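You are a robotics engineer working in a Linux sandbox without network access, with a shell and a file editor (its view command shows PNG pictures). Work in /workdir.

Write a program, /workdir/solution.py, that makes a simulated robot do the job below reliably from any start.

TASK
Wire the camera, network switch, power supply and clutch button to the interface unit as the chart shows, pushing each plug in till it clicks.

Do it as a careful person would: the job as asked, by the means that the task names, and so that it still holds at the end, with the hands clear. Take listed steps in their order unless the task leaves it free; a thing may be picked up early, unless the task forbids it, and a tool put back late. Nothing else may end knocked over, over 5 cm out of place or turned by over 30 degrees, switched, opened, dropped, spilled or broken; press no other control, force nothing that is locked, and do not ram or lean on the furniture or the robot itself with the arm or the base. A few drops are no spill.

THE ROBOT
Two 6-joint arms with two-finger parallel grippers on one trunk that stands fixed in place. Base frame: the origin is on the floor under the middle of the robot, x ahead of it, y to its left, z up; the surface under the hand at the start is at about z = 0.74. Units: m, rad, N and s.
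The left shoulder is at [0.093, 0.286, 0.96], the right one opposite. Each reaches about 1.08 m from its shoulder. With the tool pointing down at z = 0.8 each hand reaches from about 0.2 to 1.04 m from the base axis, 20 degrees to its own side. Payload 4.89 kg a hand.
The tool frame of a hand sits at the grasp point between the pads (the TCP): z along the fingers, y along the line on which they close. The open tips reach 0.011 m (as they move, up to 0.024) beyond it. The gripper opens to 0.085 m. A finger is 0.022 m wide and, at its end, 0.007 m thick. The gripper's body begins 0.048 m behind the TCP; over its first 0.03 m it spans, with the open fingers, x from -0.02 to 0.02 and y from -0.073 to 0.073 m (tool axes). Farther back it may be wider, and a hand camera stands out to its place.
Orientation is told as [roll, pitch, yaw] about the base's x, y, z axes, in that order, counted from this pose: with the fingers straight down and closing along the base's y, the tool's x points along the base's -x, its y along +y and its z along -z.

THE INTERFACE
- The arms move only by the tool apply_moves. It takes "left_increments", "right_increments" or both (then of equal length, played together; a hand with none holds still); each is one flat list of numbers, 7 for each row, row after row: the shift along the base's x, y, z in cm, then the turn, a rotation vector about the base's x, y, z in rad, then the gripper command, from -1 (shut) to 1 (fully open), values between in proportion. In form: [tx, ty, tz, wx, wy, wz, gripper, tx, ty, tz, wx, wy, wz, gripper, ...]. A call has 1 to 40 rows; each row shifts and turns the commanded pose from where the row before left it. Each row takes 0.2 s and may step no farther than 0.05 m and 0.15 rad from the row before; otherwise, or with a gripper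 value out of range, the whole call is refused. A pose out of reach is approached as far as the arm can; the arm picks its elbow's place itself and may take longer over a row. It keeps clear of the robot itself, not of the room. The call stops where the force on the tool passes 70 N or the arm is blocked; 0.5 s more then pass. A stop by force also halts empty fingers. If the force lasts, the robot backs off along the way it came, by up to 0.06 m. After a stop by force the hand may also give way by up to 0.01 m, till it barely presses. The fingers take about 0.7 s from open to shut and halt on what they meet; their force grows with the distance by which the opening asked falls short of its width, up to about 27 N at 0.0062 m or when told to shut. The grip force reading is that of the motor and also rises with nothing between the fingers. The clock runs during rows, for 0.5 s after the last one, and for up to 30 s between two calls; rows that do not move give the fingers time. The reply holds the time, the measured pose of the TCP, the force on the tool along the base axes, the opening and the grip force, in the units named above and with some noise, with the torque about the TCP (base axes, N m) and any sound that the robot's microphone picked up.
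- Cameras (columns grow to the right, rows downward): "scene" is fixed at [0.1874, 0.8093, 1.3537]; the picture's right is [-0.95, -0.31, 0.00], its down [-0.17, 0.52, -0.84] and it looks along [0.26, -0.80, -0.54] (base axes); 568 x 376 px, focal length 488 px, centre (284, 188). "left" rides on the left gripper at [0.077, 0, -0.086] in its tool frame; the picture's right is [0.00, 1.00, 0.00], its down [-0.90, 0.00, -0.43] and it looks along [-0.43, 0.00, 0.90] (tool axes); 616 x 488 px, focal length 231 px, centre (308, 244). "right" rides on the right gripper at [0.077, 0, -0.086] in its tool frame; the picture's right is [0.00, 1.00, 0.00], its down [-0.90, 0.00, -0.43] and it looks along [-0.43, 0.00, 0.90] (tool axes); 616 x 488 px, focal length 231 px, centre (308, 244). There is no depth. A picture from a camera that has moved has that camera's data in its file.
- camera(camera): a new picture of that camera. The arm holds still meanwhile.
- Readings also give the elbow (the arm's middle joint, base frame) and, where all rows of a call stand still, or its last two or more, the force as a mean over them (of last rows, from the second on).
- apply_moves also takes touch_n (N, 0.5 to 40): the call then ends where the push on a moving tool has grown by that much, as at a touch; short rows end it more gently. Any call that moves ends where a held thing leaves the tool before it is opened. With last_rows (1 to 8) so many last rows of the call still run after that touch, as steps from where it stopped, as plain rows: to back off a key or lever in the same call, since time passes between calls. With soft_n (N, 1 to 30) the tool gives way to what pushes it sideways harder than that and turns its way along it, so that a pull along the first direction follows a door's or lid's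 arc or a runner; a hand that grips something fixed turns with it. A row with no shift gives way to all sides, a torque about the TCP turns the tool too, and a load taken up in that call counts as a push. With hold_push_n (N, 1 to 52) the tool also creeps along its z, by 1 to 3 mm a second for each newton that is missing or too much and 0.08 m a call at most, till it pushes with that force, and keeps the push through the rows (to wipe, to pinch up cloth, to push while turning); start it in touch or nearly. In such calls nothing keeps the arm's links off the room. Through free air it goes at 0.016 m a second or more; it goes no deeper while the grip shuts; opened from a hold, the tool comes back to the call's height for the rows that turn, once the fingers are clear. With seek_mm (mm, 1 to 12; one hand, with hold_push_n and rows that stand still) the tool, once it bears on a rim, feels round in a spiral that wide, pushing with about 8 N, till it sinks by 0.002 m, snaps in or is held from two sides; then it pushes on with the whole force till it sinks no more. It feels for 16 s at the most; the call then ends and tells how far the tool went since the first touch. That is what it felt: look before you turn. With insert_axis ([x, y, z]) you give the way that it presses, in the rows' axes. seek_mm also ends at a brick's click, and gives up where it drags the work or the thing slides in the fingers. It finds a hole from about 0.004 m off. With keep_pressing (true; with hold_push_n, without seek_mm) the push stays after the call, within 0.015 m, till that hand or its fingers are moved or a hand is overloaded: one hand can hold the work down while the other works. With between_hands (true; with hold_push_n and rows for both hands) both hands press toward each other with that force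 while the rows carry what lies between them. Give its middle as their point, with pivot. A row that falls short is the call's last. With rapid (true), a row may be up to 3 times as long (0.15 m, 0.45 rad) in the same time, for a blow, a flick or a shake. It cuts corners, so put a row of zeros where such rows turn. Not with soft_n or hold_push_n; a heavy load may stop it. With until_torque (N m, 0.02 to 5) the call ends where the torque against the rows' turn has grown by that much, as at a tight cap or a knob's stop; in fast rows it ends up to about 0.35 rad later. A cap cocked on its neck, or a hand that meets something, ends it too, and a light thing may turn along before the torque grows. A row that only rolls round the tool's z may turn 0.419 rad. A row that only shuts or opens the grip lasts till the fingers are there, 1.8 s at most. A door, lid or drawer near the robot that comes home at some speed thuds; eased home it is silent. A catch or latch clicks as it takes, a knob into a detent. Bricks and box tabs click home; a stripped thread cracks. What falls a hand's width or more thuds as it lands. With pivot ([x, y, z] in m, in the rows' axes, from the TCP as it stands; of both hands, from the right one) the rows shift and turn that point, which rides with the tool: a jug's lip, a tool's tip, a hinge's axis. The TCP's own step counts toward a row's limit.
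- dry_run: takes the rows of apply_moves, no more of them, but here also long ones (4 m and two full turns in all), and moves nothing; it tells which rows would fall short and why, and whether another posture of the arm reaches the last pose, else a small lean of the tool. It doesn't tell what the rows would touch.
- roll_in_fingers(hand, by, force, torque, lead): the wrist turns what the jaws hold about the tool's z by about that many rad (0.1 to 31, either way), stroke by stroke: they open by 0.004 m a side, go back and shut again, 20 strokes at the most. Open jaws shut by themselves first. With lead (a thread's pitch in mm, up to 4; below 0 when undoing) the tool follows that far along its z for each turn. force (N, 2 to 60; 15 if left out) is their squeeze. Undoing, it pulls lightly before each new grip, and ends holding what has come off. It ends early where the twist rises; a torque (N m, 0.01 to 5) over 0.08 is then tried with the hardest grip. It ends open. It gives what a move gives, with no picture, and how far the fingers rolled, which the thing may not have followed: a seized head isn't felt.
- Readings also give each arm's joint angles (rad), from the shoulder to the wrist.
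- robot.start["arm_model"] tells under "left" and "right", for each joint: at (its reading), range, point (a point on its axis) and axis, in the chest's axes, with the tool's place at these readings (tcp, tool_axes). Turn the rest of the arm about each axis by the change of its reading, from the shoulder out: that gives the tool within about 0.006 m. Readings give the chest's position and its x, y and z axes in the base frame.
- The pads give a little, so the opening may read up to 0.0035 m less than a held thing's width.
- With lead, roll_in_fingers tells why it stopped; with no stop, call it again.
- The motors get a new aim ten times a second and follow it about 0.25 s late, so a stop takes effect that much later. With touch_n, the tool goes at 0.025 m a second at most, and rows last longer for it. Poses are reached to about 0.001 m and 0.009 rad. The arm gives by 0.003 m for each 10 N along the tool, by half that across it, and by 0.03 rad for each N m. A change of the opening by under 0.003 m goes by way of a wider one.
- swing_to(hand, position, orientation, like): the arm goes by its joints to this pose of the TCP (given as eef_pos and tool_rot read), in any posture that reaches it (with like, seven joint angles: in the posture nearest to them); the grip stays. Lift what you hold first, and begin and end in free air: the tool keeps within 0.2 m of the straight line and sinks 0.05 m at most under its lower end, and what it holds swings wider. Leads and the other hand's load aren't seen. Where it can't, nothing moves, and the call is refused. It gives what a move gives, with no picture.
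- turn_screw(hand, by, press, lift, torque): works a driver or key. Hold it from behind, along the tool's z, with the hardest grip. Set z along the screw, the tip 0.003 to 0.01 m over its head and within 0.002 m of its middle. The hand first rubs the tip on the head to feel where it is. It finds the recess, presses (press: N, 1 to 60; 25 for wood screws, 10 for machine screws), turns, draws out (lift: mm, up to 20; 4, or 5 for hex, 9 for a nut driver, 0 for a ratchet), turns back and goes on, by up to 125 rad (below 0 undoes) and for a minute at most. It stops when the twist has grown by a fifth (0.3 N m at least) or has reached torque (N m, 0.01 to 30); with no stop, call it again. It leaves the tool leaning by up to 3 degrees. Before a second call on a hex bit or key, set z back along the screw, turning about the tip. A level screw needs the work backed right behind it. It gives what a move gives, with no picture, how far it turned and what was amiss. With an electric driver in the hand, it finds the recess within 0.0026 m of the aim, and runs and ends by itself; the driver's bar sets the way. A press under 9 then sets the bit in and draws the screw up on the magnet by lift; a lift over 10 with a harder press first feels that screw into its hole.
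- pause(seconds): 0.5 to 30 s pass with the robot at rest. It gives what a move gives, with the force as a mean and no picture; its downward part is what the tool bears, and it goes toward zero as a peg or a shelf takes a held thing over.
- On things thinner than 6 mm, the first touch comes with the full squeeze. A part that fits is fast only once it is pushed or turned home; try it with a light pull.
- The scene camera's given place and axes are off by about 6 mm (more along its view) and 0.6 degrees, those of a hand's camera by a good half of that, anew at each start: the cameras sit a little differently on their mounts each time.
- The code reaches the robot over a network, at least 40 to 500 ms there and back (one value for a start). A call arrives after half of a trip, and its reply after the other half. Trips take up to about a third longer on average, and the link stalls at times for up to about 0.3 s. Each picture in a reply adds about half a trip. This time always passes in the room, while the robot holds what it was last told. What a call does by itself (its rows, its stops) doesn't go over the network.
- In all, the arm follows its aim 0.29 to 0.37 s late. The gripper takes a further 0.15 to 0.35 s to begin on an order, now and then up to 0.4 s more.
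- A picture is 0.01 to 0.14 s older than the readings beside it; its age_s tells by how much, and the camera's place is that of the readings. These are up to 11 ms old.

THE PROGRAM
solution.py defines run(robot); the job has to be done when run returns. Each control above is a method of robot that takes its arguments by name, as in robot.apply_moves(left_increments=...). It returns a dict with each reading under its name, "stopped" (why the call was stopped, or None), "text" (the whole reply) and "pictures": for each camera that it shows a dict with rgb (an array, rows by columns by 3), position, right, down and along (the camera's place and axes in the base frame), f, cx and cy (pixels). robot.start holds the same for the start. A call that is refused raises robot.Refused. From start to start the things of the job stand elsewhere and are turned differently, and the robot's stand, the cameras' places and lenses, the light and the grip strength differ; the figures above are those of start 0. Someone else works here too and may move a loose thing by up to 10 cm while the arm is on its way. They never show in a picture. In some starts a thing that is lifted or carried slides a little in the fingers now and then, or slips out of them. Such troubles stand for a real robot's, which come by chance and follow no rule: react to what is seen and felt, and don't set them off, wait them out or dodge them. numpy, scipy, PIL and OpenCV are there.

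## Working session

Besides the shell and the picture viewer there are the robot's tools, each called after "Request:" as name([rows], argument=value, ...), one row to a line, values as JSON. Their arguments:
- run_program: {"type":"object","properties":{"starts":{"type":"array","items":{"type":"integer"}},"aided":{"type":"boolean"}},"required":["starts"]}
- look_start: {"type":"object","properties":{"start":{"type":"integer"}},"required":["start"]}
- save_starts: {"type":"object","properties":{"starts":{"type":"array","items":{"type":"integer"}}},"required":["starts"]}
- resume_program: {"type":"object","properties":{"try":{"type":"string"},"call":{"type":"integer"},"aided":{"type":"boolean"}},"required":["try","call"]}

Start 0 reads:
time_s: 0.0
left_eef_pos: [0.5219, 0.397, 1.0559]
left_tool_rot: [0.0, 0.0, 0.0]
left_contact_force: [-0.4, 0.2, 0.7]
left_torque: [-0.01, 0.01, -0.02]
left_opening: 0.0853
left_grasp_force: 0.1
left_joint angles: [-0.244, -0.094, 0.0, 1.883, 1.789, 1.571, -0.244]
left_elbow: [0.0228, 0.4049, 1.384]
right_eef_pos: [0.4723, -0.0454, 1.1027]
right_tool_rot: [0.0, 0.0, 0.0]
right_contact_force: [-0.4, 0.0, -0.1]
right_torque: [-0.01, 0.02, 0.0]
right_opening: 0.085
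right_grasp_force: 0.1
right_joint angles: [0.494, 0.119, 0.0, 1.548, 1.667, 1.571, 0.494]
right_elbow: [0.1014, -0.391, 1.3824]
chest position: [-0.0, 0.0, 0.96]
chest axes: [[1.0, 0.0, 0.0], [0.0, 1.0, 0.0], [0.0, 0.0, 1.0]]
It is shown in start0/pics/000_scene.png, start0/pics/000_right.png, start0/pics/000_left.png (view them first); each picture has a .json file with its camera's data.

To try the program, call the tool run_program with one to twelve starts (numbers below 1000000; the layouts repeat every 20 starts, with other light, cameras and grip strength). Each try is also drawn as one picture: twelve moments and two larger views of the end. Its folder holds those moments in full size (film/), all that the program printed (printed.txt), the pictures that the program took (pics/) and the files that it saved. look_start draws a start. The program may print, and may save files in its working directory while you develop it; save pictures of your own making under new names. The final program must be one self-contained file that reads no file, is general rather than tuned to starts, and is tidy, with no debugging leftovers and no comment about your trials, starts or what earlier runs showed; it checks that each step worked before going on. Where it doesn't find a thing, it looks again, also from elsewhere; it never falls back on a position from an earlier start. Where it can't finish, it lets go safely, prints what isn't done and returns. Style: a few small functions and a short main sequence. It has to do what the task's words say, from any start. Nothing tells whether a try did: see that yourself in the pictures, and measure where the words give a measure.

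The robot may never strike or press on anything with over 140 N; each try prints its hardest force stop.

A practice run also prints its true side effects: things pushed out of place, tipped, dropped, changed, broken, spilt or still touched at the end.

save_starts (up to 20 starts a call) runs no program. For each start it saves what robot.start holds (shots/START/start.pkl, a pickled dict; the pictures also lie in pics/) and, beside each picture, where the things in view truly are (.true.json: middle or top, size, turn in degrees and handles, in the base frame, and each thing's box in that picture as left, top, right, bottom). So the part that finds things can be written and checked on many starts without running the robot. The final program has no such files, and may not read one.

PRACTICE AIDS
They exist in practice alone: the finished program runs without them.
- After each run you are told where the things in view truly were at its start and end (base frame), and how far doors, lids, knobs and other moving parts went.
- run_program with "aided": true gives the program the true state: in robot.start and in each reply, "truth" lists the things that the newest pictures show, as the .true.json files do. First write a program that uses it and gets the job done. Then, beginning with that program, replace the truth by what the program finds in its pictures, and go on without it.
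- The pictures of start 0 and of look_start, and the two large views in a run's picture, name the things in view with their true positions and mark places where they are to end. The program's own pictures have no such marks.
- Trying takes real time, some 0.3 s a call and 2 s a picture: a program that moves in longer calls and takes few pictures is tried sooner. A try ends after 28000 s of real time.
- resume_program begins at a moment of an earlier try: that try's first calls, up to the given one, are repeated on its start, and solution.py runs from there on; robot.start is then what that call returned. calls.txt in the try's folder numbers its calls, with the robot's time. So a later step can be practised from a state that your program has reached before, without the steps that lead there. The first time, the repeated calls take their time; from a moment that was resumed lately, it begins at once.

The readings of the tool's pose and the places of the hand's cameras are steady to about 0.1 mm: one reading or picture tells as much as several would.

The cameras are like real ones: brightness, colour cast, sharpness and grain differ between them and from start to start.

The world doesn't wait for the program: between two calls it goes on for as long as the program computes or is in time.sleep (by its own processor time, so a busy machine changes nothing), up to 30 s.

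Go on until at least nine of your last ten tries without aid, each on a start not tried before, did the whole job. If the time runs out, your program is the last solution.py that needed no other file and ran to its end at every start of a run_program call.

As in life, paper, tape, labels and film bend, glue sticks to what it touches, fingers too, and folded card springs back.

```bash
cd /workdir; ls -laR . | head -50; cat start0/pics/*.json; nproc; free -g; python3 -c "import cv2, scipy, numpy; print(cv2.__version__, scipy.__version__, numpy.__version__)"; pip list 2>/dev/null
```

```text
.:
total 16
drwxr-xr-x  4 agent agent 4096 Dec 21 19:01 .
drwxr-xr-x 22 root  root  4096 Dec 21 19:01 ..
drwxr-xr-x  2 agent agent 4096 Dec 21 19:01 pics
drwxr-xr-x  3 agent agent 4096 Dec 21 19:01 start0

./pics:
total 8
drwxr-xr-x 2 agent agent 4096 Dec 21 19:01 .
drwxr-xr-x 4 agent agent 4096 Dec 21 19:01 ..

./start0:
total 12
drwxr-xr-x 3 agent agent 4096 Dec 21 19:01 .
drwxr-xr-x 4 agent agent 4096 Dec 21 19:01 ..
drwxr-xr-x 2 agent agent 4096 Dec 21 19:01 pics

./start0/pics:
total 1128
drwxr-xr-x 2 agent agent   4096 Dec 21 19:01 .
drwxr-xr-x 3 agent agent   4096 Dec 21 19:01 ..
-rw-r--r-- 1 agent agent    196 Jan  1  1970 000_left.json
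-rw-r--r-- 1 agent agent 406996 Jan  1  1970 000_left.png
-rw-r--r-- 1 agent agent    196 Jan  1  1970 000_right.json
-rw-r--r-- 1 agent agent 405141 Jan  1  1970 000_right.png
-rw-r--r-- 1 agent agent    199 Jan  1  1970 000_scene.json
-rw-r--r-- 1 agent agent 315541 Jan  1  1970 000_scene.png
{"position": [0.4458, 0.3971, 1.1422], "right": [-0.0015, 1.0, -0.0005], "down": [0.9027, 0.0017, 0.4302], "along": [0.4302, 0.0003, -0.9027], "f": 231.4, "cx": 308.0, "cy": 244.0, "age_s": 0.035}{"position": [0.3951, -0.045, 1.1888], "right": [-0.0019, 1.0, -0.0002], "down": [0.9025, 0.0018, 0.4306], "along": [0.4306, 0.0005, -0.9025], "f": 231.4, "cx": 308.0, "cy": 244.0, "age_s": 0.037}{"position": [0.1874, 0.8093, 1.3537], "right": [-0.9521, -0.3059, 0.0], "down": [-0.1657, 0.5156, -0.8407], "along": [0.2572, -0.8004, -0.5415], "f": 487.9, "cx": 284.0, "cy": 188.0, "age_s": 0.024}2
               total        used        free      shared  buff/cache   available
Mem:               3           0           3           0           0           3
Swap:              0           0           0
4.12.0 1.16.1 2.3.5
```

View /workdir/start0/pics/000_scene.png

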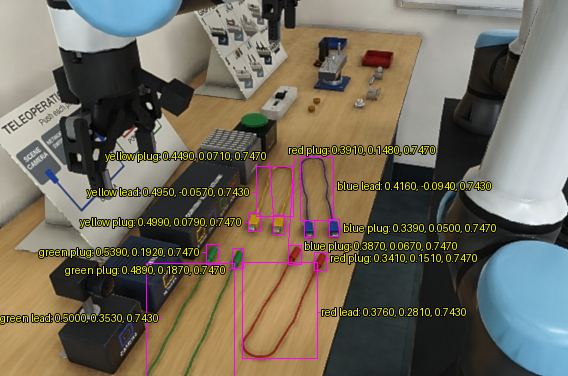

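View /workdir/start0/pics/000_right.png

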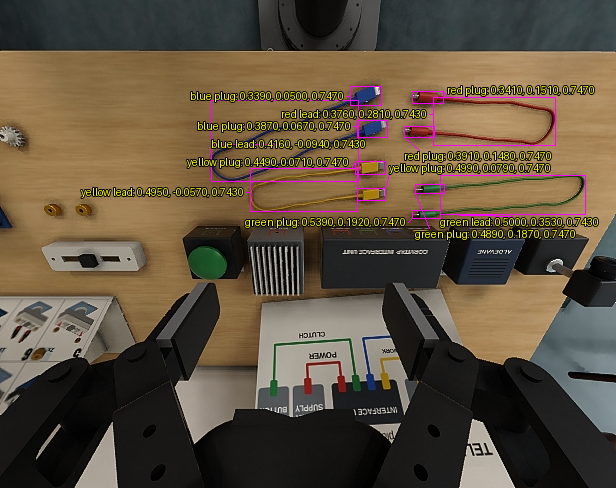

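View /workdir/start0/pics/000_left.png

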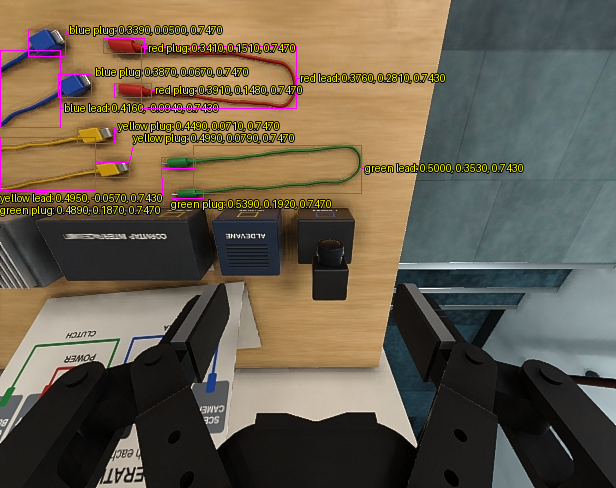

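Request:
save_starts(starts=[0,1,2,3,4,5,6,7,8,9,10,11,12,13,14,15,16,17,18,19])

```text
shots/0: start.pkl, pics/000_scene.true.json, pics/000_right.true.json, pics/000_left.true.json
shots/1: start.pkl, pics/000_scene.true.json, pics/000_right.true.json, pics/000_left.true.json
shots/2: start.pkl, pics/000_scene.true.json, pics/000_right.true.json, pics/000_left.true.json
shots/3: start.pkl, pics/000_scene.true.json, pics/000_right.true.json, pics/000_left.true.json
shots/4: start.pkl, pics/000_scene.true.json, pics/000_right.true.json, pics/000_left.true.json
shots/5: start.pkl, pics/000_scene.true.json, pics/000_right.true.json, pics/000_left.true.json
shots/6: start.pkl, pics/000_scene.true.json, pics/000_right.true.json, pics/000_left.true.json
shots/7: start.pkl, pics/000_scene.true.json, pics/000_right.true.json, pics/000_left.true.json
shots/8: start.pkl, pics/000_scene.true.json, pics/000_right.true.json, pics/000_left.true.json
shots/9: start.pkl, pics/000_scene.true.json, pics/000_right.true.json, pics/000_left.true.json
shots/10: start.pkl, pics/000_scene.true.json, pics/000_right.true.json, pics/000_left.true.json
shots/11: start.pkl, pics/000_scene.true.json, pics/000_right.true.json, pics/000_left.true.json
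shots/12: start.pkl, pics/000_scene.true.json, pics/000_right.true.json, pics/000_left.true.json
shots/13: start.pkl, pics/000_scene.true.json, pics/000_right.true.json, pics/000_left.true.json
shots/14: start.pkl, pics/000_scene.true.json, pics/000_right.true.json, pics/000_left.true.json
shots/15: start.pkl, pics/000_scene.true.json, pics/000_right.true.json, pics/000_left.true.json
shots/16: start.pkl, pics/000_scene.true.json, pics/000_right.true.json, pics/000_left.true.json
shots/17: start.pkl, pics/000_scene.true.json, pics/000_right.true.json, pics/000_left.true.json
shots/18: start.pkl, pics/000_scene.true.json, pics/000_right.true.json, pics/000_left.true.json
shots/19: start.pkl, pics/000_scene.true.json, pics/000_right.true.json, pics/000_left.true.json
```

```bash
cd /workdir; cat shots/0/pics/000_right.true.json; echo; python3 -c "
import pickle
s=pickle.load(open('shots/0/start.pkl','rb'))
for k,v in s.items():
    if k=='pictures':
        print(k,{a:{c:(d if c!='rgb' else d.shape) for c,d in b.items()} for a,b in v.items()})
    else: print(k,repr(v))
"; ls shots/0/pics; python3 --version; which gcc cc g++; python3 -c "import torch" ; python3 -c "import sklearn"; python3 -c "import matplotlib"
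```

```text
{"time_s": 0.0, "things": [{"name": "blue lead", "centre": [0.416, -0.094, 0.743], "corners": [[0.47, -0.199, 0.742], [0.394, 0.045, 0.747], [0.347, 0.029, 0.747], [0.436, -0.215, 0.742]], "top_z": 0.747, "box": [211, 100, 358, 181]}, {"name": "blue plug", "centre": [0.387, 0.067, 0.747], "size": [0.018, 0.014, 0.049], "yaw": 19.0, "tilt": 90, "foot_top_z": [0.74, 0.754], "box": [357, 120, 387, 137]}, {"name": "blue plug", "centre": [0.339, 0.05, 0.747], "size": [0.018, 0.014, 0.049], "yaw": 19.0, "tilt": 90, "foot_top_z": [0.74, 0.754], "box": [350, 86, 381, 105]}, {"name": "yellow lead", "centre": [0.495, -0.057, 0.743], "corners": [[0.529, -0.14, 0.742], [0.503, 0.054, 0.747], [0.453, 0.047, 0.747], [0.492, -0.149, 0.742]], "top_z": 0.747, "box": [250, 168, 357, 211]}, {"name": "yellow plug", "centre": [0.499, 0.079, 0.747], "size": [0.018, 0.014, 0.053], "yaw": 9.0, "tilt": 90, "foot_top_z": [0.74, 0.754], "box": [357, 188, 385, 200]}, {"name": "yellow plug", "centre": [0.449, 0.071, 0.747], "size": [0.018, 0.014, 0.053], "yaw": 9.0, "tilt": 90, "foot_top_z": [0.74, 0.754], "box": [355, 161, 385, 174]}, {"name": "red lead", "centre": [0.376, 0.281, 0.743], "corners": [[0.406, 0.368, 0.742], [0.366, 0.372, 0.742], [0.343, 0.174, 0.747], [0.393, 0.17, 0.747]], "top_z": 0.747, "box": [433, 97, 555, 145]}, {"name": "red plug", "centre": [0.391, 0.148, 0.747], "size": [0.014, 0.014, 0.05], "yaw": 176.0, "tilt": 90, "foot_top_z": [0.74, 0.754], "box": [404, 126, 434, 137]}, {"name": "red plug", "centre": [0.341, 0.151, 0.747], "size": [0.014, 0.014, 0.05], "yaw": 176.0, "tilt": 90, "foot_top_z": [0.74, 0.754], "box": [412, 91, 443, 103]}, {"name": "green lead", "centre": [0.5, 0.353, 0.743], "corners": [[0.537, 0.217, 0.747], [0.506, 0.477, 0.742], [0.469, 0.472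, 0.742], [0.487, 0.212, 0.747]], "top_z": 0.747, "box": [440, 175, 585, 214]}, {"name": "green plug", "centre": [0.539, 0.192, 0.747], "size": [0.014, 0.014, 0.054], "yaw": -175.0, "tilt": 90, "foot_top_z": [0.74, 0.754], "box": [412, 210, 440, 218]}, {"name": "green plug", "centre": [0.489, 0.187, 0.747], "size": [0.014, 0.014, 0.054], "yaw": -175.0, "tilt": 90, "foot_top_z": [0.74, 0.754], "box": [415, 184, 444, 193]}]}
stopped None
text 'time_s: 0.0\nleft_eef_pos: [0.5219, 0.397, 1.0559]\nleft_tool_rot: [0.0, 0.0, 0.0]\nleft_contact_force: [-0.4, 0.2, 0.7]\nleft_torque: [-0.01, 0.01, -0.02]\nleft_opening: 0.0853\nleft_grasp_force: 0.1\nleft_joint angles: [-0.244, -0.094, 0.0, 1.883, 1.789, 1.571, -0.244]\nleft_elbow: [0.0228, 0.4049, 1.384]\nright_eef_pos: [0.4723, -0.0454, 1.1027]\nright_tool_rot: [0.0, 0.0, 0.0]\nright_contact_force: [-0.4, 0.0, -0.1]\nright_torque: [-0.01, 0.02, 0.0]\nright_opening: 0.085\nright_grasp_force: 0.1\nright_joint angles: [0.494, 0.119, 0.0, 1.548, 1.667, 1.571, 0.494]\nright_elbow: [0.1014, -0.391, 1.3824]\nchest position: [-0.0, 0.0, 0.96]\nchest axes: [[1.0, 0.0, 0.0], [0.0, 1.0, 0.0], [0.0, 0.0, 1.0]]'
time_s 0.0
left_eef_pos [0.5219, 0.397, 1.0559]
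left_tool_rot [0.0, 0.0, 0.0]
left_contact_force [-0.4, 0.2, 0.7]
left_torque [-0.01, 0.01, -0.02]
left_opening 0.0853
left_grasp_force 0.1
left_joint angles [-0.244, -0.094, 0.0, 1.883, 1.789, 1.571, -0.244]
left_elbow [0.0228, 0.4049, 1.384]
right_eef_pos [0.4723, -0.0454, 1.1027]
right_tool_rot [0.0, 0.0, 0.0]
right_contact_force [-0.4, 0.0, -0.1]
right_torque [-0.01, 0.02, 0.0]
right_opening 0.085
right_grasp_force 0.1
right_joint angles [0.494, 0.119, 0.0, 1.548, 1.667, 1.571, 0.494]
right_elbow [0.1014, -0.391, 1.3824]
chest position [-0.0, 0.0, 0.96]
chest axes [[1.0, 0.0, 0.0], [0.0, 1.0, 0.0], [0.0, 0.0, 1.0]]
pictures {'scene': {'position': array([0.1874, 0.8093, 1.3537]), 'right': array([-0.9521, -0.3059,  0.    ]), 'down': array([-0.1657,  0.5156, -0.8407]), 'along': array([ 0.2572, -0.8004, -0.5415]), 'f': 487.9, 'cx': 284.0, 'cy': 188.0, 'age_s': 0.024, 'rgb': (376, 568, 3)}, 'right': {'position': array([ 0.3951, -0.045 ,  1.1888]), 'right': array([-1.9e-03,  1.0e+00, -2.0e-04]), 'down': array([0.9025, 0.0018, 0.4306]), 'along': array([ 4.306e-01,  5.000e-04, -9.025e-01]), 'f': 231.4, 'cx': 308.0, 'cy': 244.0, 'age_s': 0.037, 'rgb': (488, 616, 3)}, 'left': {'position': array([0.4458, 0.3971, 1.1422]), 'right': array([-1.5e-03,  1.0e+00, -5.0e-04]), 'down': array([0.9027, 0.0017, 0.4302]), 'along': array([ 4.302e-01,  3.000e-04, -9.027e-01]), 'f': 231.4, 'cx': 308.0, 'cy': 244.0, 'age_s': 0.035, 'rgb': (488, 616, 3)}}
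arm_model {'left': {'at': [-0.24435, -0.09407, 0.0, 1.88373, 1.78949, 1.5708, -0.24435], 'range': [[-2.96706, 2.96706], [-1.65806, 1.95477], [0.0, 0.0], [0.03491, 2.86234], [-1.15192, 4.76475], [-2.96706, 2.96706], [-3.05433, 3.05433]], 'point': [[0.06, 0.42, 0.0], [0.0934, 0.2861, 0.0], [0.0934, 0.2861, 0.0], [0.0229, 0.4035, 0.4231], [0.3942, 0.4961, 0.338], [0.4249, 0.3729, 0.338], [0.522, 0.3971, 0.238]], 'axis': [[0.0, 0.0, -1.0], [-0.2419, 0.9703, 0.0], [0.0, 0.0, 0.0], [-0.2419, 0.9703, 0.0], [0.2419, -0.9703, 0.0], [0.9703, 0.2419, -0.0001], [0.0001, 0.0001, 1.0]], 'slides': [False, False, False, False, False, False, False], 'tcp': [0.522, 0.3971, 0.096], 'tool_axes': [[-1.0, 0.0, 0.0001], [0.0, 1.0, -0.0001], [-0.0001, -0.0001, -1.0]]}, 'right': {'at': [0.4948, 0.11886, 0.0, 1.54723, 1.66644, 1.5708, 0.4948], 'range': [[-2.96706, 2.96706], [-1.65806, 1.95477], [0.0, 0.0], [0.03491, 2.86234], [-1.15192, 4.76475], [-2.96706, 2.96706], [-3.05433, 3.05433]], 'point': [[0.06, -0.42, 0.0], [-0.0055, -0.2985, 0.0], [-0.0055, -0.2985, 0.0], [0.101, -0.3899, 0.422], [0.4444, -0.2046, 0.3847], [0.3841, -0.0929, 0.3847], [0.4722, -0.0454, 0.2848]], 'axis': [[0.0, 0.0, 1.0], [-0.4748, 0.8801, 0.0], [0.0, 0.0, 0.0], [-0.4748, 0.8801, 0.0], [0.4748, -0.8801, 0.0], [-0.8801, -0.4748, -0.0004], [0.0003, 0.0002, -1.0]], 'slides': [False, False, False, False, False, False, False], 'tcp': [0.4722, -0.0454, 0.1427], 'tool_axes': [[-1.0, 0.0, -0.0003], [0.0, 1.0, 0.0002], [0.0003, 0.0002, -1.0]]}}
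000_left.json
000_left.png
000_left.true.json
000_right.json
000_right.png
000_right.true.json
000_scene.json
000_scene.png
000_scene.true.json
Python 3.13.15which: no gcc in (/usr/local/sbin:/usr/local/bin:/usr/sbin:/usr/bin:/sbin:/bin)
which: no cc in (/usr/local/sbin:/usr/local/bin:/usr/sbin:/usr/bin:/sbin:/bin)
which: no g++ in (/usr/local/sbin:/usr/local/bin:/usr/sbin:/usr/bin:/sbin:/bin)
Traceback (most recent call last):
  File "<string>", line 1, in <module>
    import torch
ModuleNotFoundError: No module named 'torch'
Traceback (most recent call last):
  File "<string>", line 1, in <module>
    import sklearn
ModuleNotFoundError: No module named 'sklearn'
Traceback (most recent call last):
  File "<string>", line 1, in <module>
    import matplotlib
ModuleNotFoundError: No module named 'matplotlib'
```

```bash
cd /workdir; mkdir -p v tools; cat > tools/mont.py <<'E'
import sys, cv2, numpy as np
def mont(ims, cols, out, scale=1):
    ims=[cv2.imread(i) if isinstance(i,str) else i for i in ims]
    if scale!=1: ims=[cv2.resize(i,None,fx=scale,fy=scale,interpolation=cv2.INTER_CUBIC if scale>1 else cv2.INTER_AREA) for i in ims]
    h=max(i.shape[0] for i in ims); w=max(i.shape[1] for i in ims)
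    rows=(len(ims)+cols-1)//cols
    M=np.zeros((rows*h,cols*w,3),np.uint8)
    for k,i in enumerate(ims):
        if i.ndim==2: i=cv2.cvtColor(i,cv2.COLOR_GRAY2BGR)
        M[k//cols*h:k//cols*h+i.shape[0],k%cols*w:k%cols*w+i.shape[1]]=i
    cv2.imwrite(out,M)
if __name__=='__main__':
    mont(sys.argv[4:],int(sys.argv[2]),sys.argv[1],float(sys.argv[3]))
E
python3 tools/mont.py v/a.png 3 1 shots/{1,2,3,4,5,6,7,8,9}/pics/000_scene.png; python3 tools/mont.py v/b.png 3 1 shots/{1,2,3,4,5,6,7,8,9}/pics/000_right.png
```

```text
(no output)
```

View /workdir/v/a.png

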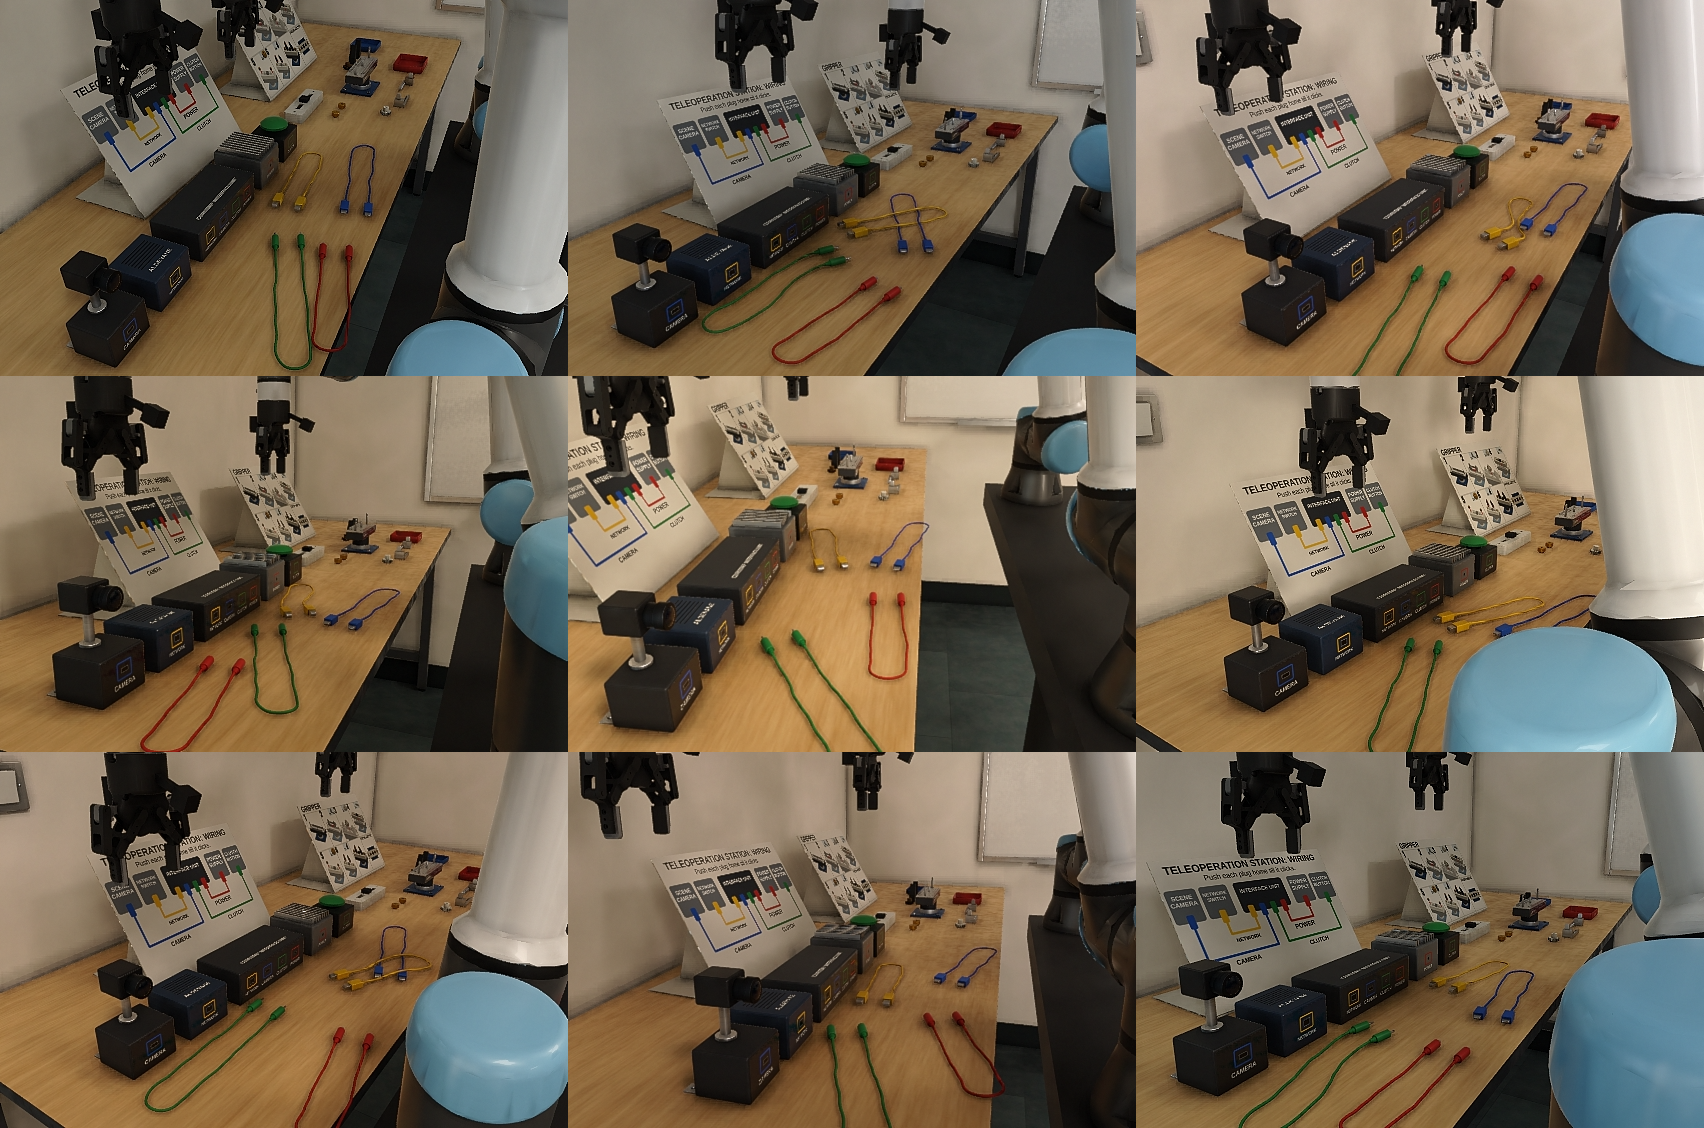

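View /workdir/v/b.png

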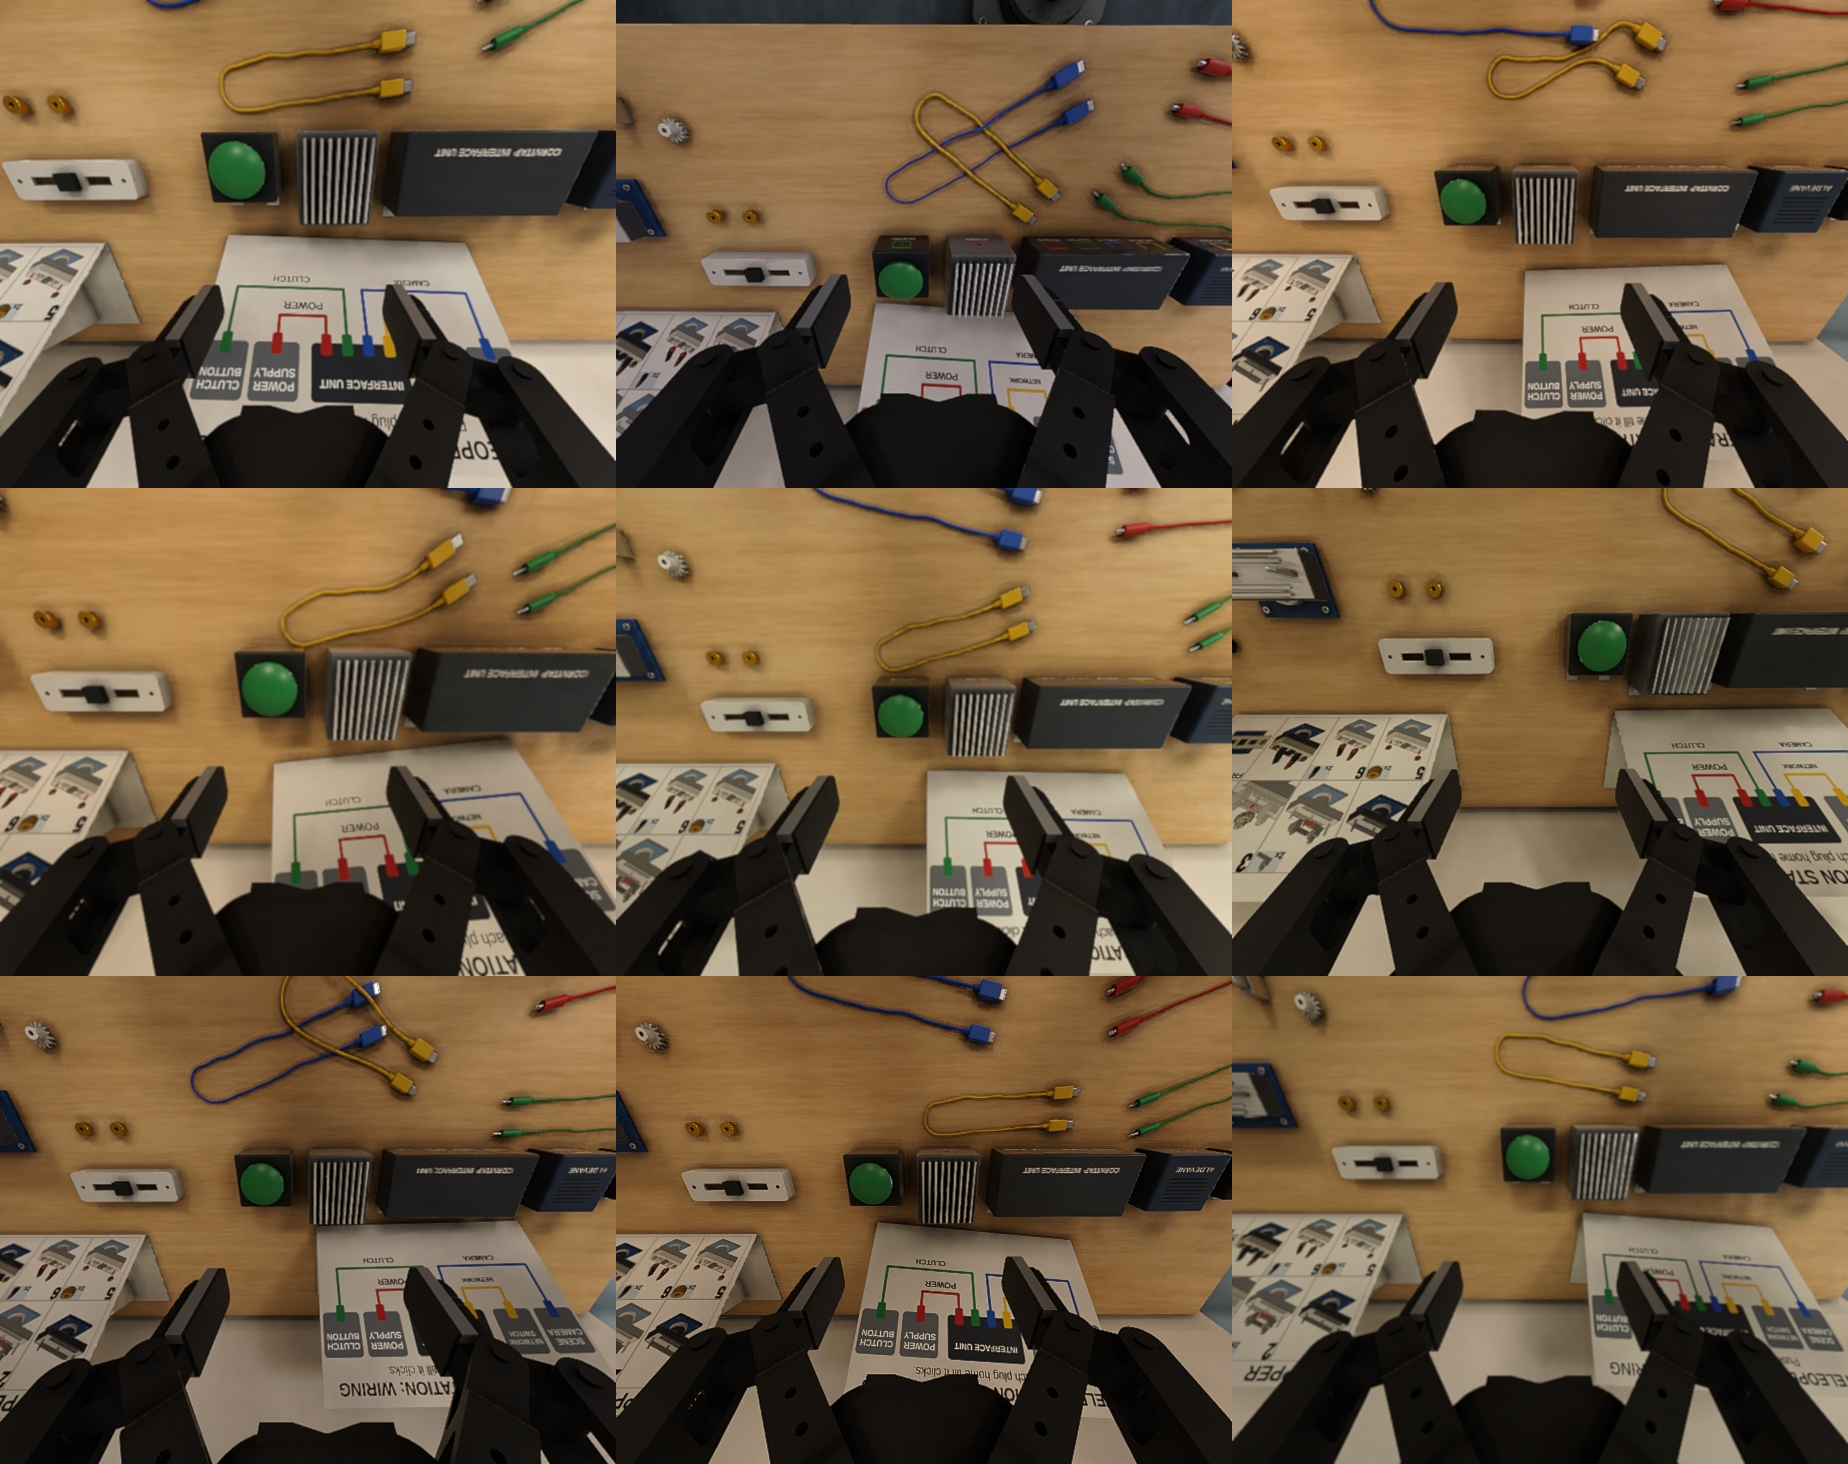

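```bash
cd /workdir; python3 tools/mont.py v/a.png 3 1 shots/{10,11,12,13,14,15,16,17,18,19,0}/pics/000_scene.png; python3 - <<'E'
import json,pickle
for s in range(20):
    T={}
    for c in ('scene','left','right'):
        for t in json.load(open(f'shots/{s}/pics/000_{c}.true.json'))['things']:
            T[(t['name'],tuple(t['centre']))]=t
    st=pickle.load(open(f'shots/{s}/start.pkl','rb'))
    print(s,st['left_eef_pos'],st['right_eef_pos'],st['left_tool_rot'],st['chest position'],[round(st['pictures'][c]['f']) for c in ('left','right')], st['arm_model']['left']['point'][0])
    print('   ',' | '.join(f"{k[0][0]} {k[1][0]:.3f},{k[1][1]:.3f},{k[1][2]:.3f} y{t['yaw']:.0f} t{t['tilt']}" for k,t in sorted(T.items()) if 'plug' in k[0]))
    print('   ',set(k[0] for k in T if 'plug' not in k[0] and 'lead' not in k[0]))
E
```

```text
0 [0.5219, 0.397, 1.0559] [0.4723, -0.0454, 1.1027] [0.0, 0.0, 0.0] [-0.0, 0.0, 0.96] [231, 231] [0.06, 0.42, 0.0]
    b 0.339,0.050,0.747 y19 t90 | b 0.387,0.067,0.747 y19 t90 | g 0.489,0.187,0.747 y-175 t90 | g 0.539,0.192,0.747 y-175 t90 | r 0.341,0.151,0.747 y176 t90 | r 0.391,0.148,0.747 y176 t90 | y 0.449,0.071,0.747 y9 t90 | y 0.499,0.079,0.747 y9 t90
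    set()
1 [0.5312, 0.1788, 1.0966] [0.5969, -0.239, 1.0325] [0.0, 0.0, 0.0] [-0.0001, -0.0001, 0.96] [231, 231] [0.06, 0.42, 0.0]
    b 0.272,-0.163,0.747 y12 t90 | b 0.321,-0.153,0.747 y12 t90 | g 0.366,-0.011,0.747 y-156 t90 | g 0.412,0.010,0.747 y-156 t90 | r 0.268,-0.011,0.747 y-164 t90 | r 0.316,0.003,0.747 y-164 t90 | y 0.413,-0.128,0.747 y6 t90 | y 0.463,-0.123,0.747 y6 t90
    {'wiring chart', 'gear cover'}
2 [0.5564, 0.0674, 1.0983] [0.5233, -0.3847, 1.0311] [0.0, 0.0, 0.0] [-0.0, -0.0, 0.9599] [231, 231] [0.06, 0.42, 0.0]
    b 0.384,-0.206,0.747 y30 t90 | b 0.427,-0.180,0.747 y28 t90 | g 0.509,-0.068,0.747 y146 t90 | g 0.550,-0.097,0.747 y146 t90 | r 0.374,-0.015,0.747 y168 t90 | r 0.423,-0.025,0.747 y169 t90 | y 0.531,-0.195,0.747 y-37 t88 | y 0.572,-0.225,0.747 y-33 t90
    {'thumb nut', 'wiring chart', 'gear cover'}
3 [0.6443, 0.3072, 1.0525] [0.5385, -0.1555, 1.0818] [0.0, 0.0, 0.0] [0.0, 0.0002, 0.96] [231, 231] [0.06, 0.42, 0.0]
    b 0.291,-0.099,0.747 y-3 t90 | b 0.341,-0.101,0.747 y-3 t90 | g 0.397,0.162,0.747 y-169 t90 | g 0.447,0.171,0.747 y-169 t90 | r 0.259,0.099,0.747 y177 t90 | r 0.309,0.097,0.747 y177 t90 | y 0.344,-0.006,0.747 y-26 t90 | y 0.389,-0.027,0.747 y-26 t90
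    {'light switch rocker', 'wiring chart'}
4 [0.6324, 0.1497, 1.0092] [0.6063, -0.3776, 1.0184] [0.0, 0.0, 0.0] [0.0, -0.0001, 0.9602] [231, 231] [0.06, 0.42, 0.0]
    b 0.347,-0.163,0.747 y-7 t90 | b 0.397,-0.170,0.747 y-7 t90 | g 0.464,-0.086,0.747 y-154 t90 | g 0.509,-0.064,0.747 y-154 t90 | r 0.463,0.092,0.747 y-169 t90 | r 0.512,0.101,0.747 y-169 t90 | y 0.454,-0.210,0.747 y36 t90 | y 0.495,-0.181,0.747 y36 t90
    {'thumb nut', 'wiring chart', 'gear cover'}
5 [0.6538, 0.3768, 1.0529] [0.6054, -0.1894, 1.0704] [0.0, 0.0, 0.0] [0.0001, 0.0001, 0.9601] [231, 231] [0.06, 0.42, 0.0]
    b 0.376,-0.059,0.747 y-12 t90 | b 0.425,-0.069,0.747 y-12 t90 | g 0.516,0.246,0.747 y-146 t90 | g 0.558,0.274,0.747 y-146 t90 | r 0.364,0.095,0.747 y-175 t90 | r 0.414,0.100,0.747 y-175 t90 | y 0.494,-0.056,0.747 y22 t90 | y 0.541,-0.037,0.747 y22 t90
    {'thumb nut', 'wiring chart', 'gear cover'}
6 [0.5588, 0.0425, 1.0252] [0.604, -0.5158, 1.0845] [0.0, 0.0, 0.0] [-0.0, -0.0001, 0.9599] [231, 231] [0.06, 0.42, 0.0]
    b 0.346,-0.151,0.747 y-13 t90 | g 0.412,-0.026,0.747 y-156 t90 | g 0.458,-0.006,0.747 y-156 t90 | y 0.421,-0.120,0.747 y-24 t90 | y 0.467,-0.140,0.747 y-24 t90
    {'light switch rocker', 'thumb nut', 'wiring chart', 'gear cover'}
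7 [0.5266, 0.3405, 1.0447] [0.5244, -0.1976, 1.1046] [0.0, 0.0, 0.0] [0.0001, 0.0, 0.9598] [231, 231] [0.06, 0.42, 0.0]
    b 0.305,-0.124,0.747 y19 t90 | b 0.352,-0.107,0.747 y19 t90 | g 0.439,0.150,0.747 y-178 t90 | g 0.489,0.152,0.747 y-178 t90 | r 0.265,0.139,0.747 y-167 t90 | r 0.314,0.150,0.747 y-167 t90 | y 0.369,-0.025,0.747 y-28 t90 | y 0.414,-0.049,0.747 y-28 t90
    {'light switch rocker', 'wiring chart'}
8 [0.6802, 0.3628, 1.0734] [0.5275, -0.1896, 1.0953] [0.0, 0.0, 0.0] [0.0001, 0.0, 0.9599] [231, 231] [0.06, 0.42, 0.0]
    b 0.299,-0.095,0.747 y-12 t90 | b 0.348,-0.106,0.747 y-12 t90 | g 0.437,0.183,0.747 y-158 t90 | g 0.484,0.202,0.747 y-158 t90 | r 0.293,0.094,0.747 y-158 t90 | r 0.340,0.113,0.747 y-158 t90 | y 0.426,0.041,0.747 y4 t90 | y 0.476,0.044,0.747 y4 t90
    {'wiring chart'}
9 [0.612, 0.1022, 1.041] [0.62, -0.4054, 1.1084] [0.0, 0.0, 0.0] [-0.0001, -0.0001, 0.9598] [231, 231] [0.06, 0.42, 0.0]
    b 0.326,-0.146,0.747 y8 t90 | b 0.376,-0.139,0.747 y8 t90 | g 0.475,0.026,0.747 y166 t90 | g 0.524,0.014,0.747 y166 t90 | r 0.338,0.024,0.747 y178 t90 | r 0.388,0.023,0.747 y178 t90 | y 0.467,-0.244,0.747 y-10 t90 | y 0.516,-0.253,0.747 y-10 t90
    {'wiring chart'}
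10 [0.612, 0.225, 1.0994] [0.5958, -0.3304, 1.0157] [0.0, 0.0, 0.0] [-0.0001, -0.0001, 0.9601] [231, 231] [0.06, 0.42, 0.0]
    b 0.389,-0.140,0.747 y-9 t90 | b 0.438,-0.149,0.747 y-17 t90 | g 0.496,0.070,0.747 y-176 t90 | g 0.546,0.074,0.747 y-176 t90 | r 0.360,-0.012,0.747 y175 t90 | r 0.409,-0.016,0.747 y175 t90 | y 0.491,-0.128,0.747 y-21 t90 | y 0.548,-0.140,0.747 y-26 t90
    {'thumb nut', 'wiring chart', 'gear cover'}
11 [0.5003, 0.2529, 1.0777] [0.6214, -0.2006, 1.0579] [0.0, 0.0, 0.0] [-0.0001, 0.0, 0.96] [231, 231] [0.06, 0.42, 0.0]
    b 0.440,-0.123,0.747 y26 t90 | b 0.482,-0.101,0.747 y17 t90 | g 0.559,0.001,0.747 y-173 t90 | g 0.609,0.007,0.747 y-173 t90 | r 0.435,0.014,0.747 y-165 t90 | r 0.483,0.027,0.747 y-165 t90 | y 0.565,-0.083,0.747 y-19 t90 | y 0.611,-0.104,0.747 y-13 t90
    {'wiring chart'}
12 [0.6348, 0.2787, 1.0139] [0.55, -0.108, 1.033] [0.0, 0.0, 0.0] [-0.0, -0.0002, 0.9601] [231, 231] [0.06, 0.42, 0.0]
    b 0.338,-0.008,0.747 y28 t90 | b 0.382,0.016,0.747 y28 t90 | g 0.463,0.055,0.747 y168 t90 | g 0.512,0.045,0.747 y168 t90 | r 0.414,0.196,0.747 y-169 t90 | r 0.463,0.205,0.747 y-169 t90 | y 0.463,-0.090,0.747 y31 t90 | y 0.506,-0.064,0.747 y31 t90
    {'wiring chart'}
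13 [0.5791, 0.4086, 1.0388] [0.5542, -0.0835, 1.0431] [0.0, 0.0, 0.0] [-0.0001, 0.0001, 0.96] [231, 231] [0.06, 0.42, 0.0]
    b 0.357,0.074,0.747 y0 t90 | b 0.407,0.074,0.747 y0 t90 | g 0.507,0.276,0.747 y154 t90 | g 0.552,0.253,0.747 y154 t90 | r 0.397,0.257,0.747 y173 t90 | r 0.447,0.251,0.747 y173 t90 | y 0.519,-0.050,0.747 y0 t90 | y 0.569,-0.050,0.747 y0 t90
    {'wiring chart'}
14 [0.6392, 0.3464, 1.1004] [0.5971, -0.2781, 1.0994] [0.0, 0.0, 0.0] [-0.0, 0.0001, 0.9602] [231, 231] [0.06, 0.42, 0.0]
    b 0.424,-0.107,0.747 y-15 t90 | b 0.472,-0.120,0.747 y-15 t90 | g 0.562,0.084,0.747 y156 t90 | g 0.608,0.063,0.747 y156 t90 | r 0.459,0.157,0.747 y172 t90 | r 0.508,0.150,0.747 y172 t90 | y 0.553,-0.161,0.747 y7 t90 | y 0.603,-0.156,0.747 y7 t90
    set()
15 [0.5897, 0.3565, 1.1057] [0.5503, -0.1069, 1.1079] [0.0, 0.0, 0.0] [-0.0, 0.0001, 0.96] [231, 231] [0.06, 0.42, 0.0]
    b 0.428,0.020,0.747 y39 t90 | b 0.467,0.051,0.747 y39 t90 | g 0.560,0.185,0.747 y-165 t90 | g 0.608,0.198,0.747 y-165 t90 | r 0.439,0.150,0.747 y-159 t90 | r 0.486,0.168,0.747 y-159 t90 | y 0.555,-0.052,0.747 y28 t90 | y 0.599,-0.028,0.747 y28 t90
    set()
16 [0.5529, 0.0916, 1.055] [0.5807, -0.3511, 1.1037] [0.0, 0.0, 0.0] [0.0, -0.0, 0.9601] [231, 231] [0.06, 0.42, 0.0]
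    b 0.248,-0.136,0.747 y1 t90 | b 0.298,-0.135,0.747 y1 t90 | g 0.349,0.028,0.747 y161 t90 | g 0.397,0.012,0.747 y161 t90 | r 0.205,-0.016,0.747 y176 t90 | r 0.255,-0.020,0.747 y176 t90 | y 0.360,-0.122,0.747 y19 t90 | y 0.407,-0.106,0.747 y19 t90
    {'wiring chart'}
17 [0.6558, 0.3106, 1.0986] [0.6233, -0.2078, 1.098] [0.0, 0.0, 0.0] [-0.0001, 0.0, 0.9599] [231, 231] [0.06, 0.42, 0.0]
    b 0.382,0.010,0.747 y14 t90 | b 0.431,0.020,0.747 y13 t90 | g 0.511,0.065,0.747 y-170 t90 | g 0.561,0.074,0.747 y-170 t90 | r 0.365,0.076,0.747 y-164 t90 | r 0.413,0.089,0.747 y-164 t90 | y 0.498,-0.052,0.747 y1 t90 | y 0.544,-0.043,0.747 y-3 t90
    {'wiring chart'}
18 [0.6717, 0.3565, 1.0408] [0.5905, -0.2025, 1.0923] [0.0, 0.0, 0.0] [0.0, -0.0001, 0.96] [231, 231] [0.06, 0.42, 0.0]
    b 0.331,-0.074,0.747 y15 t90 | b 0.379,-0.062,0.747 y14 t90 | g 0.420,0.007,0.747 y174 t90 | g 0.470,0.002,0.747 y178 t90 | r 0.328,0.066,0.747 y161 t90 | r 0.376,0.052,0.747 y164 t90 | y 0.459,-0.194,0.747 y-27 t89 | y 0.515,-0.216,0.747 y-27 t90
    {'light switch rocker', 'wiring chart'}
19 [0.6356, 0.2076, 1.014] [0.6159, -0.4139, 1.0235] [0.0, 0.0, 0.0] [-0.0001, 0.0, 0.9601] [231, 231] [0.06, 0.42, 0.0]
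    b 0.369,-0.057,0.747 y6 t90 | b 0.419,-0.051,0.747 y6 t90 | g 0.519,0.135,0.747 y180 t90 | g 0.570,0.135,0.747 y180 t90 | r 0.401,0.064,0.747 y-158 t90 | r 0.447,0.082,0.747 y-158 t90 | y 0.484,-0.120,0.747 y5 t90 | y 0.534,-0.116,0.747 y5 t90
    {'thumb nut', 'wiring chart', 'gear cover'}
```

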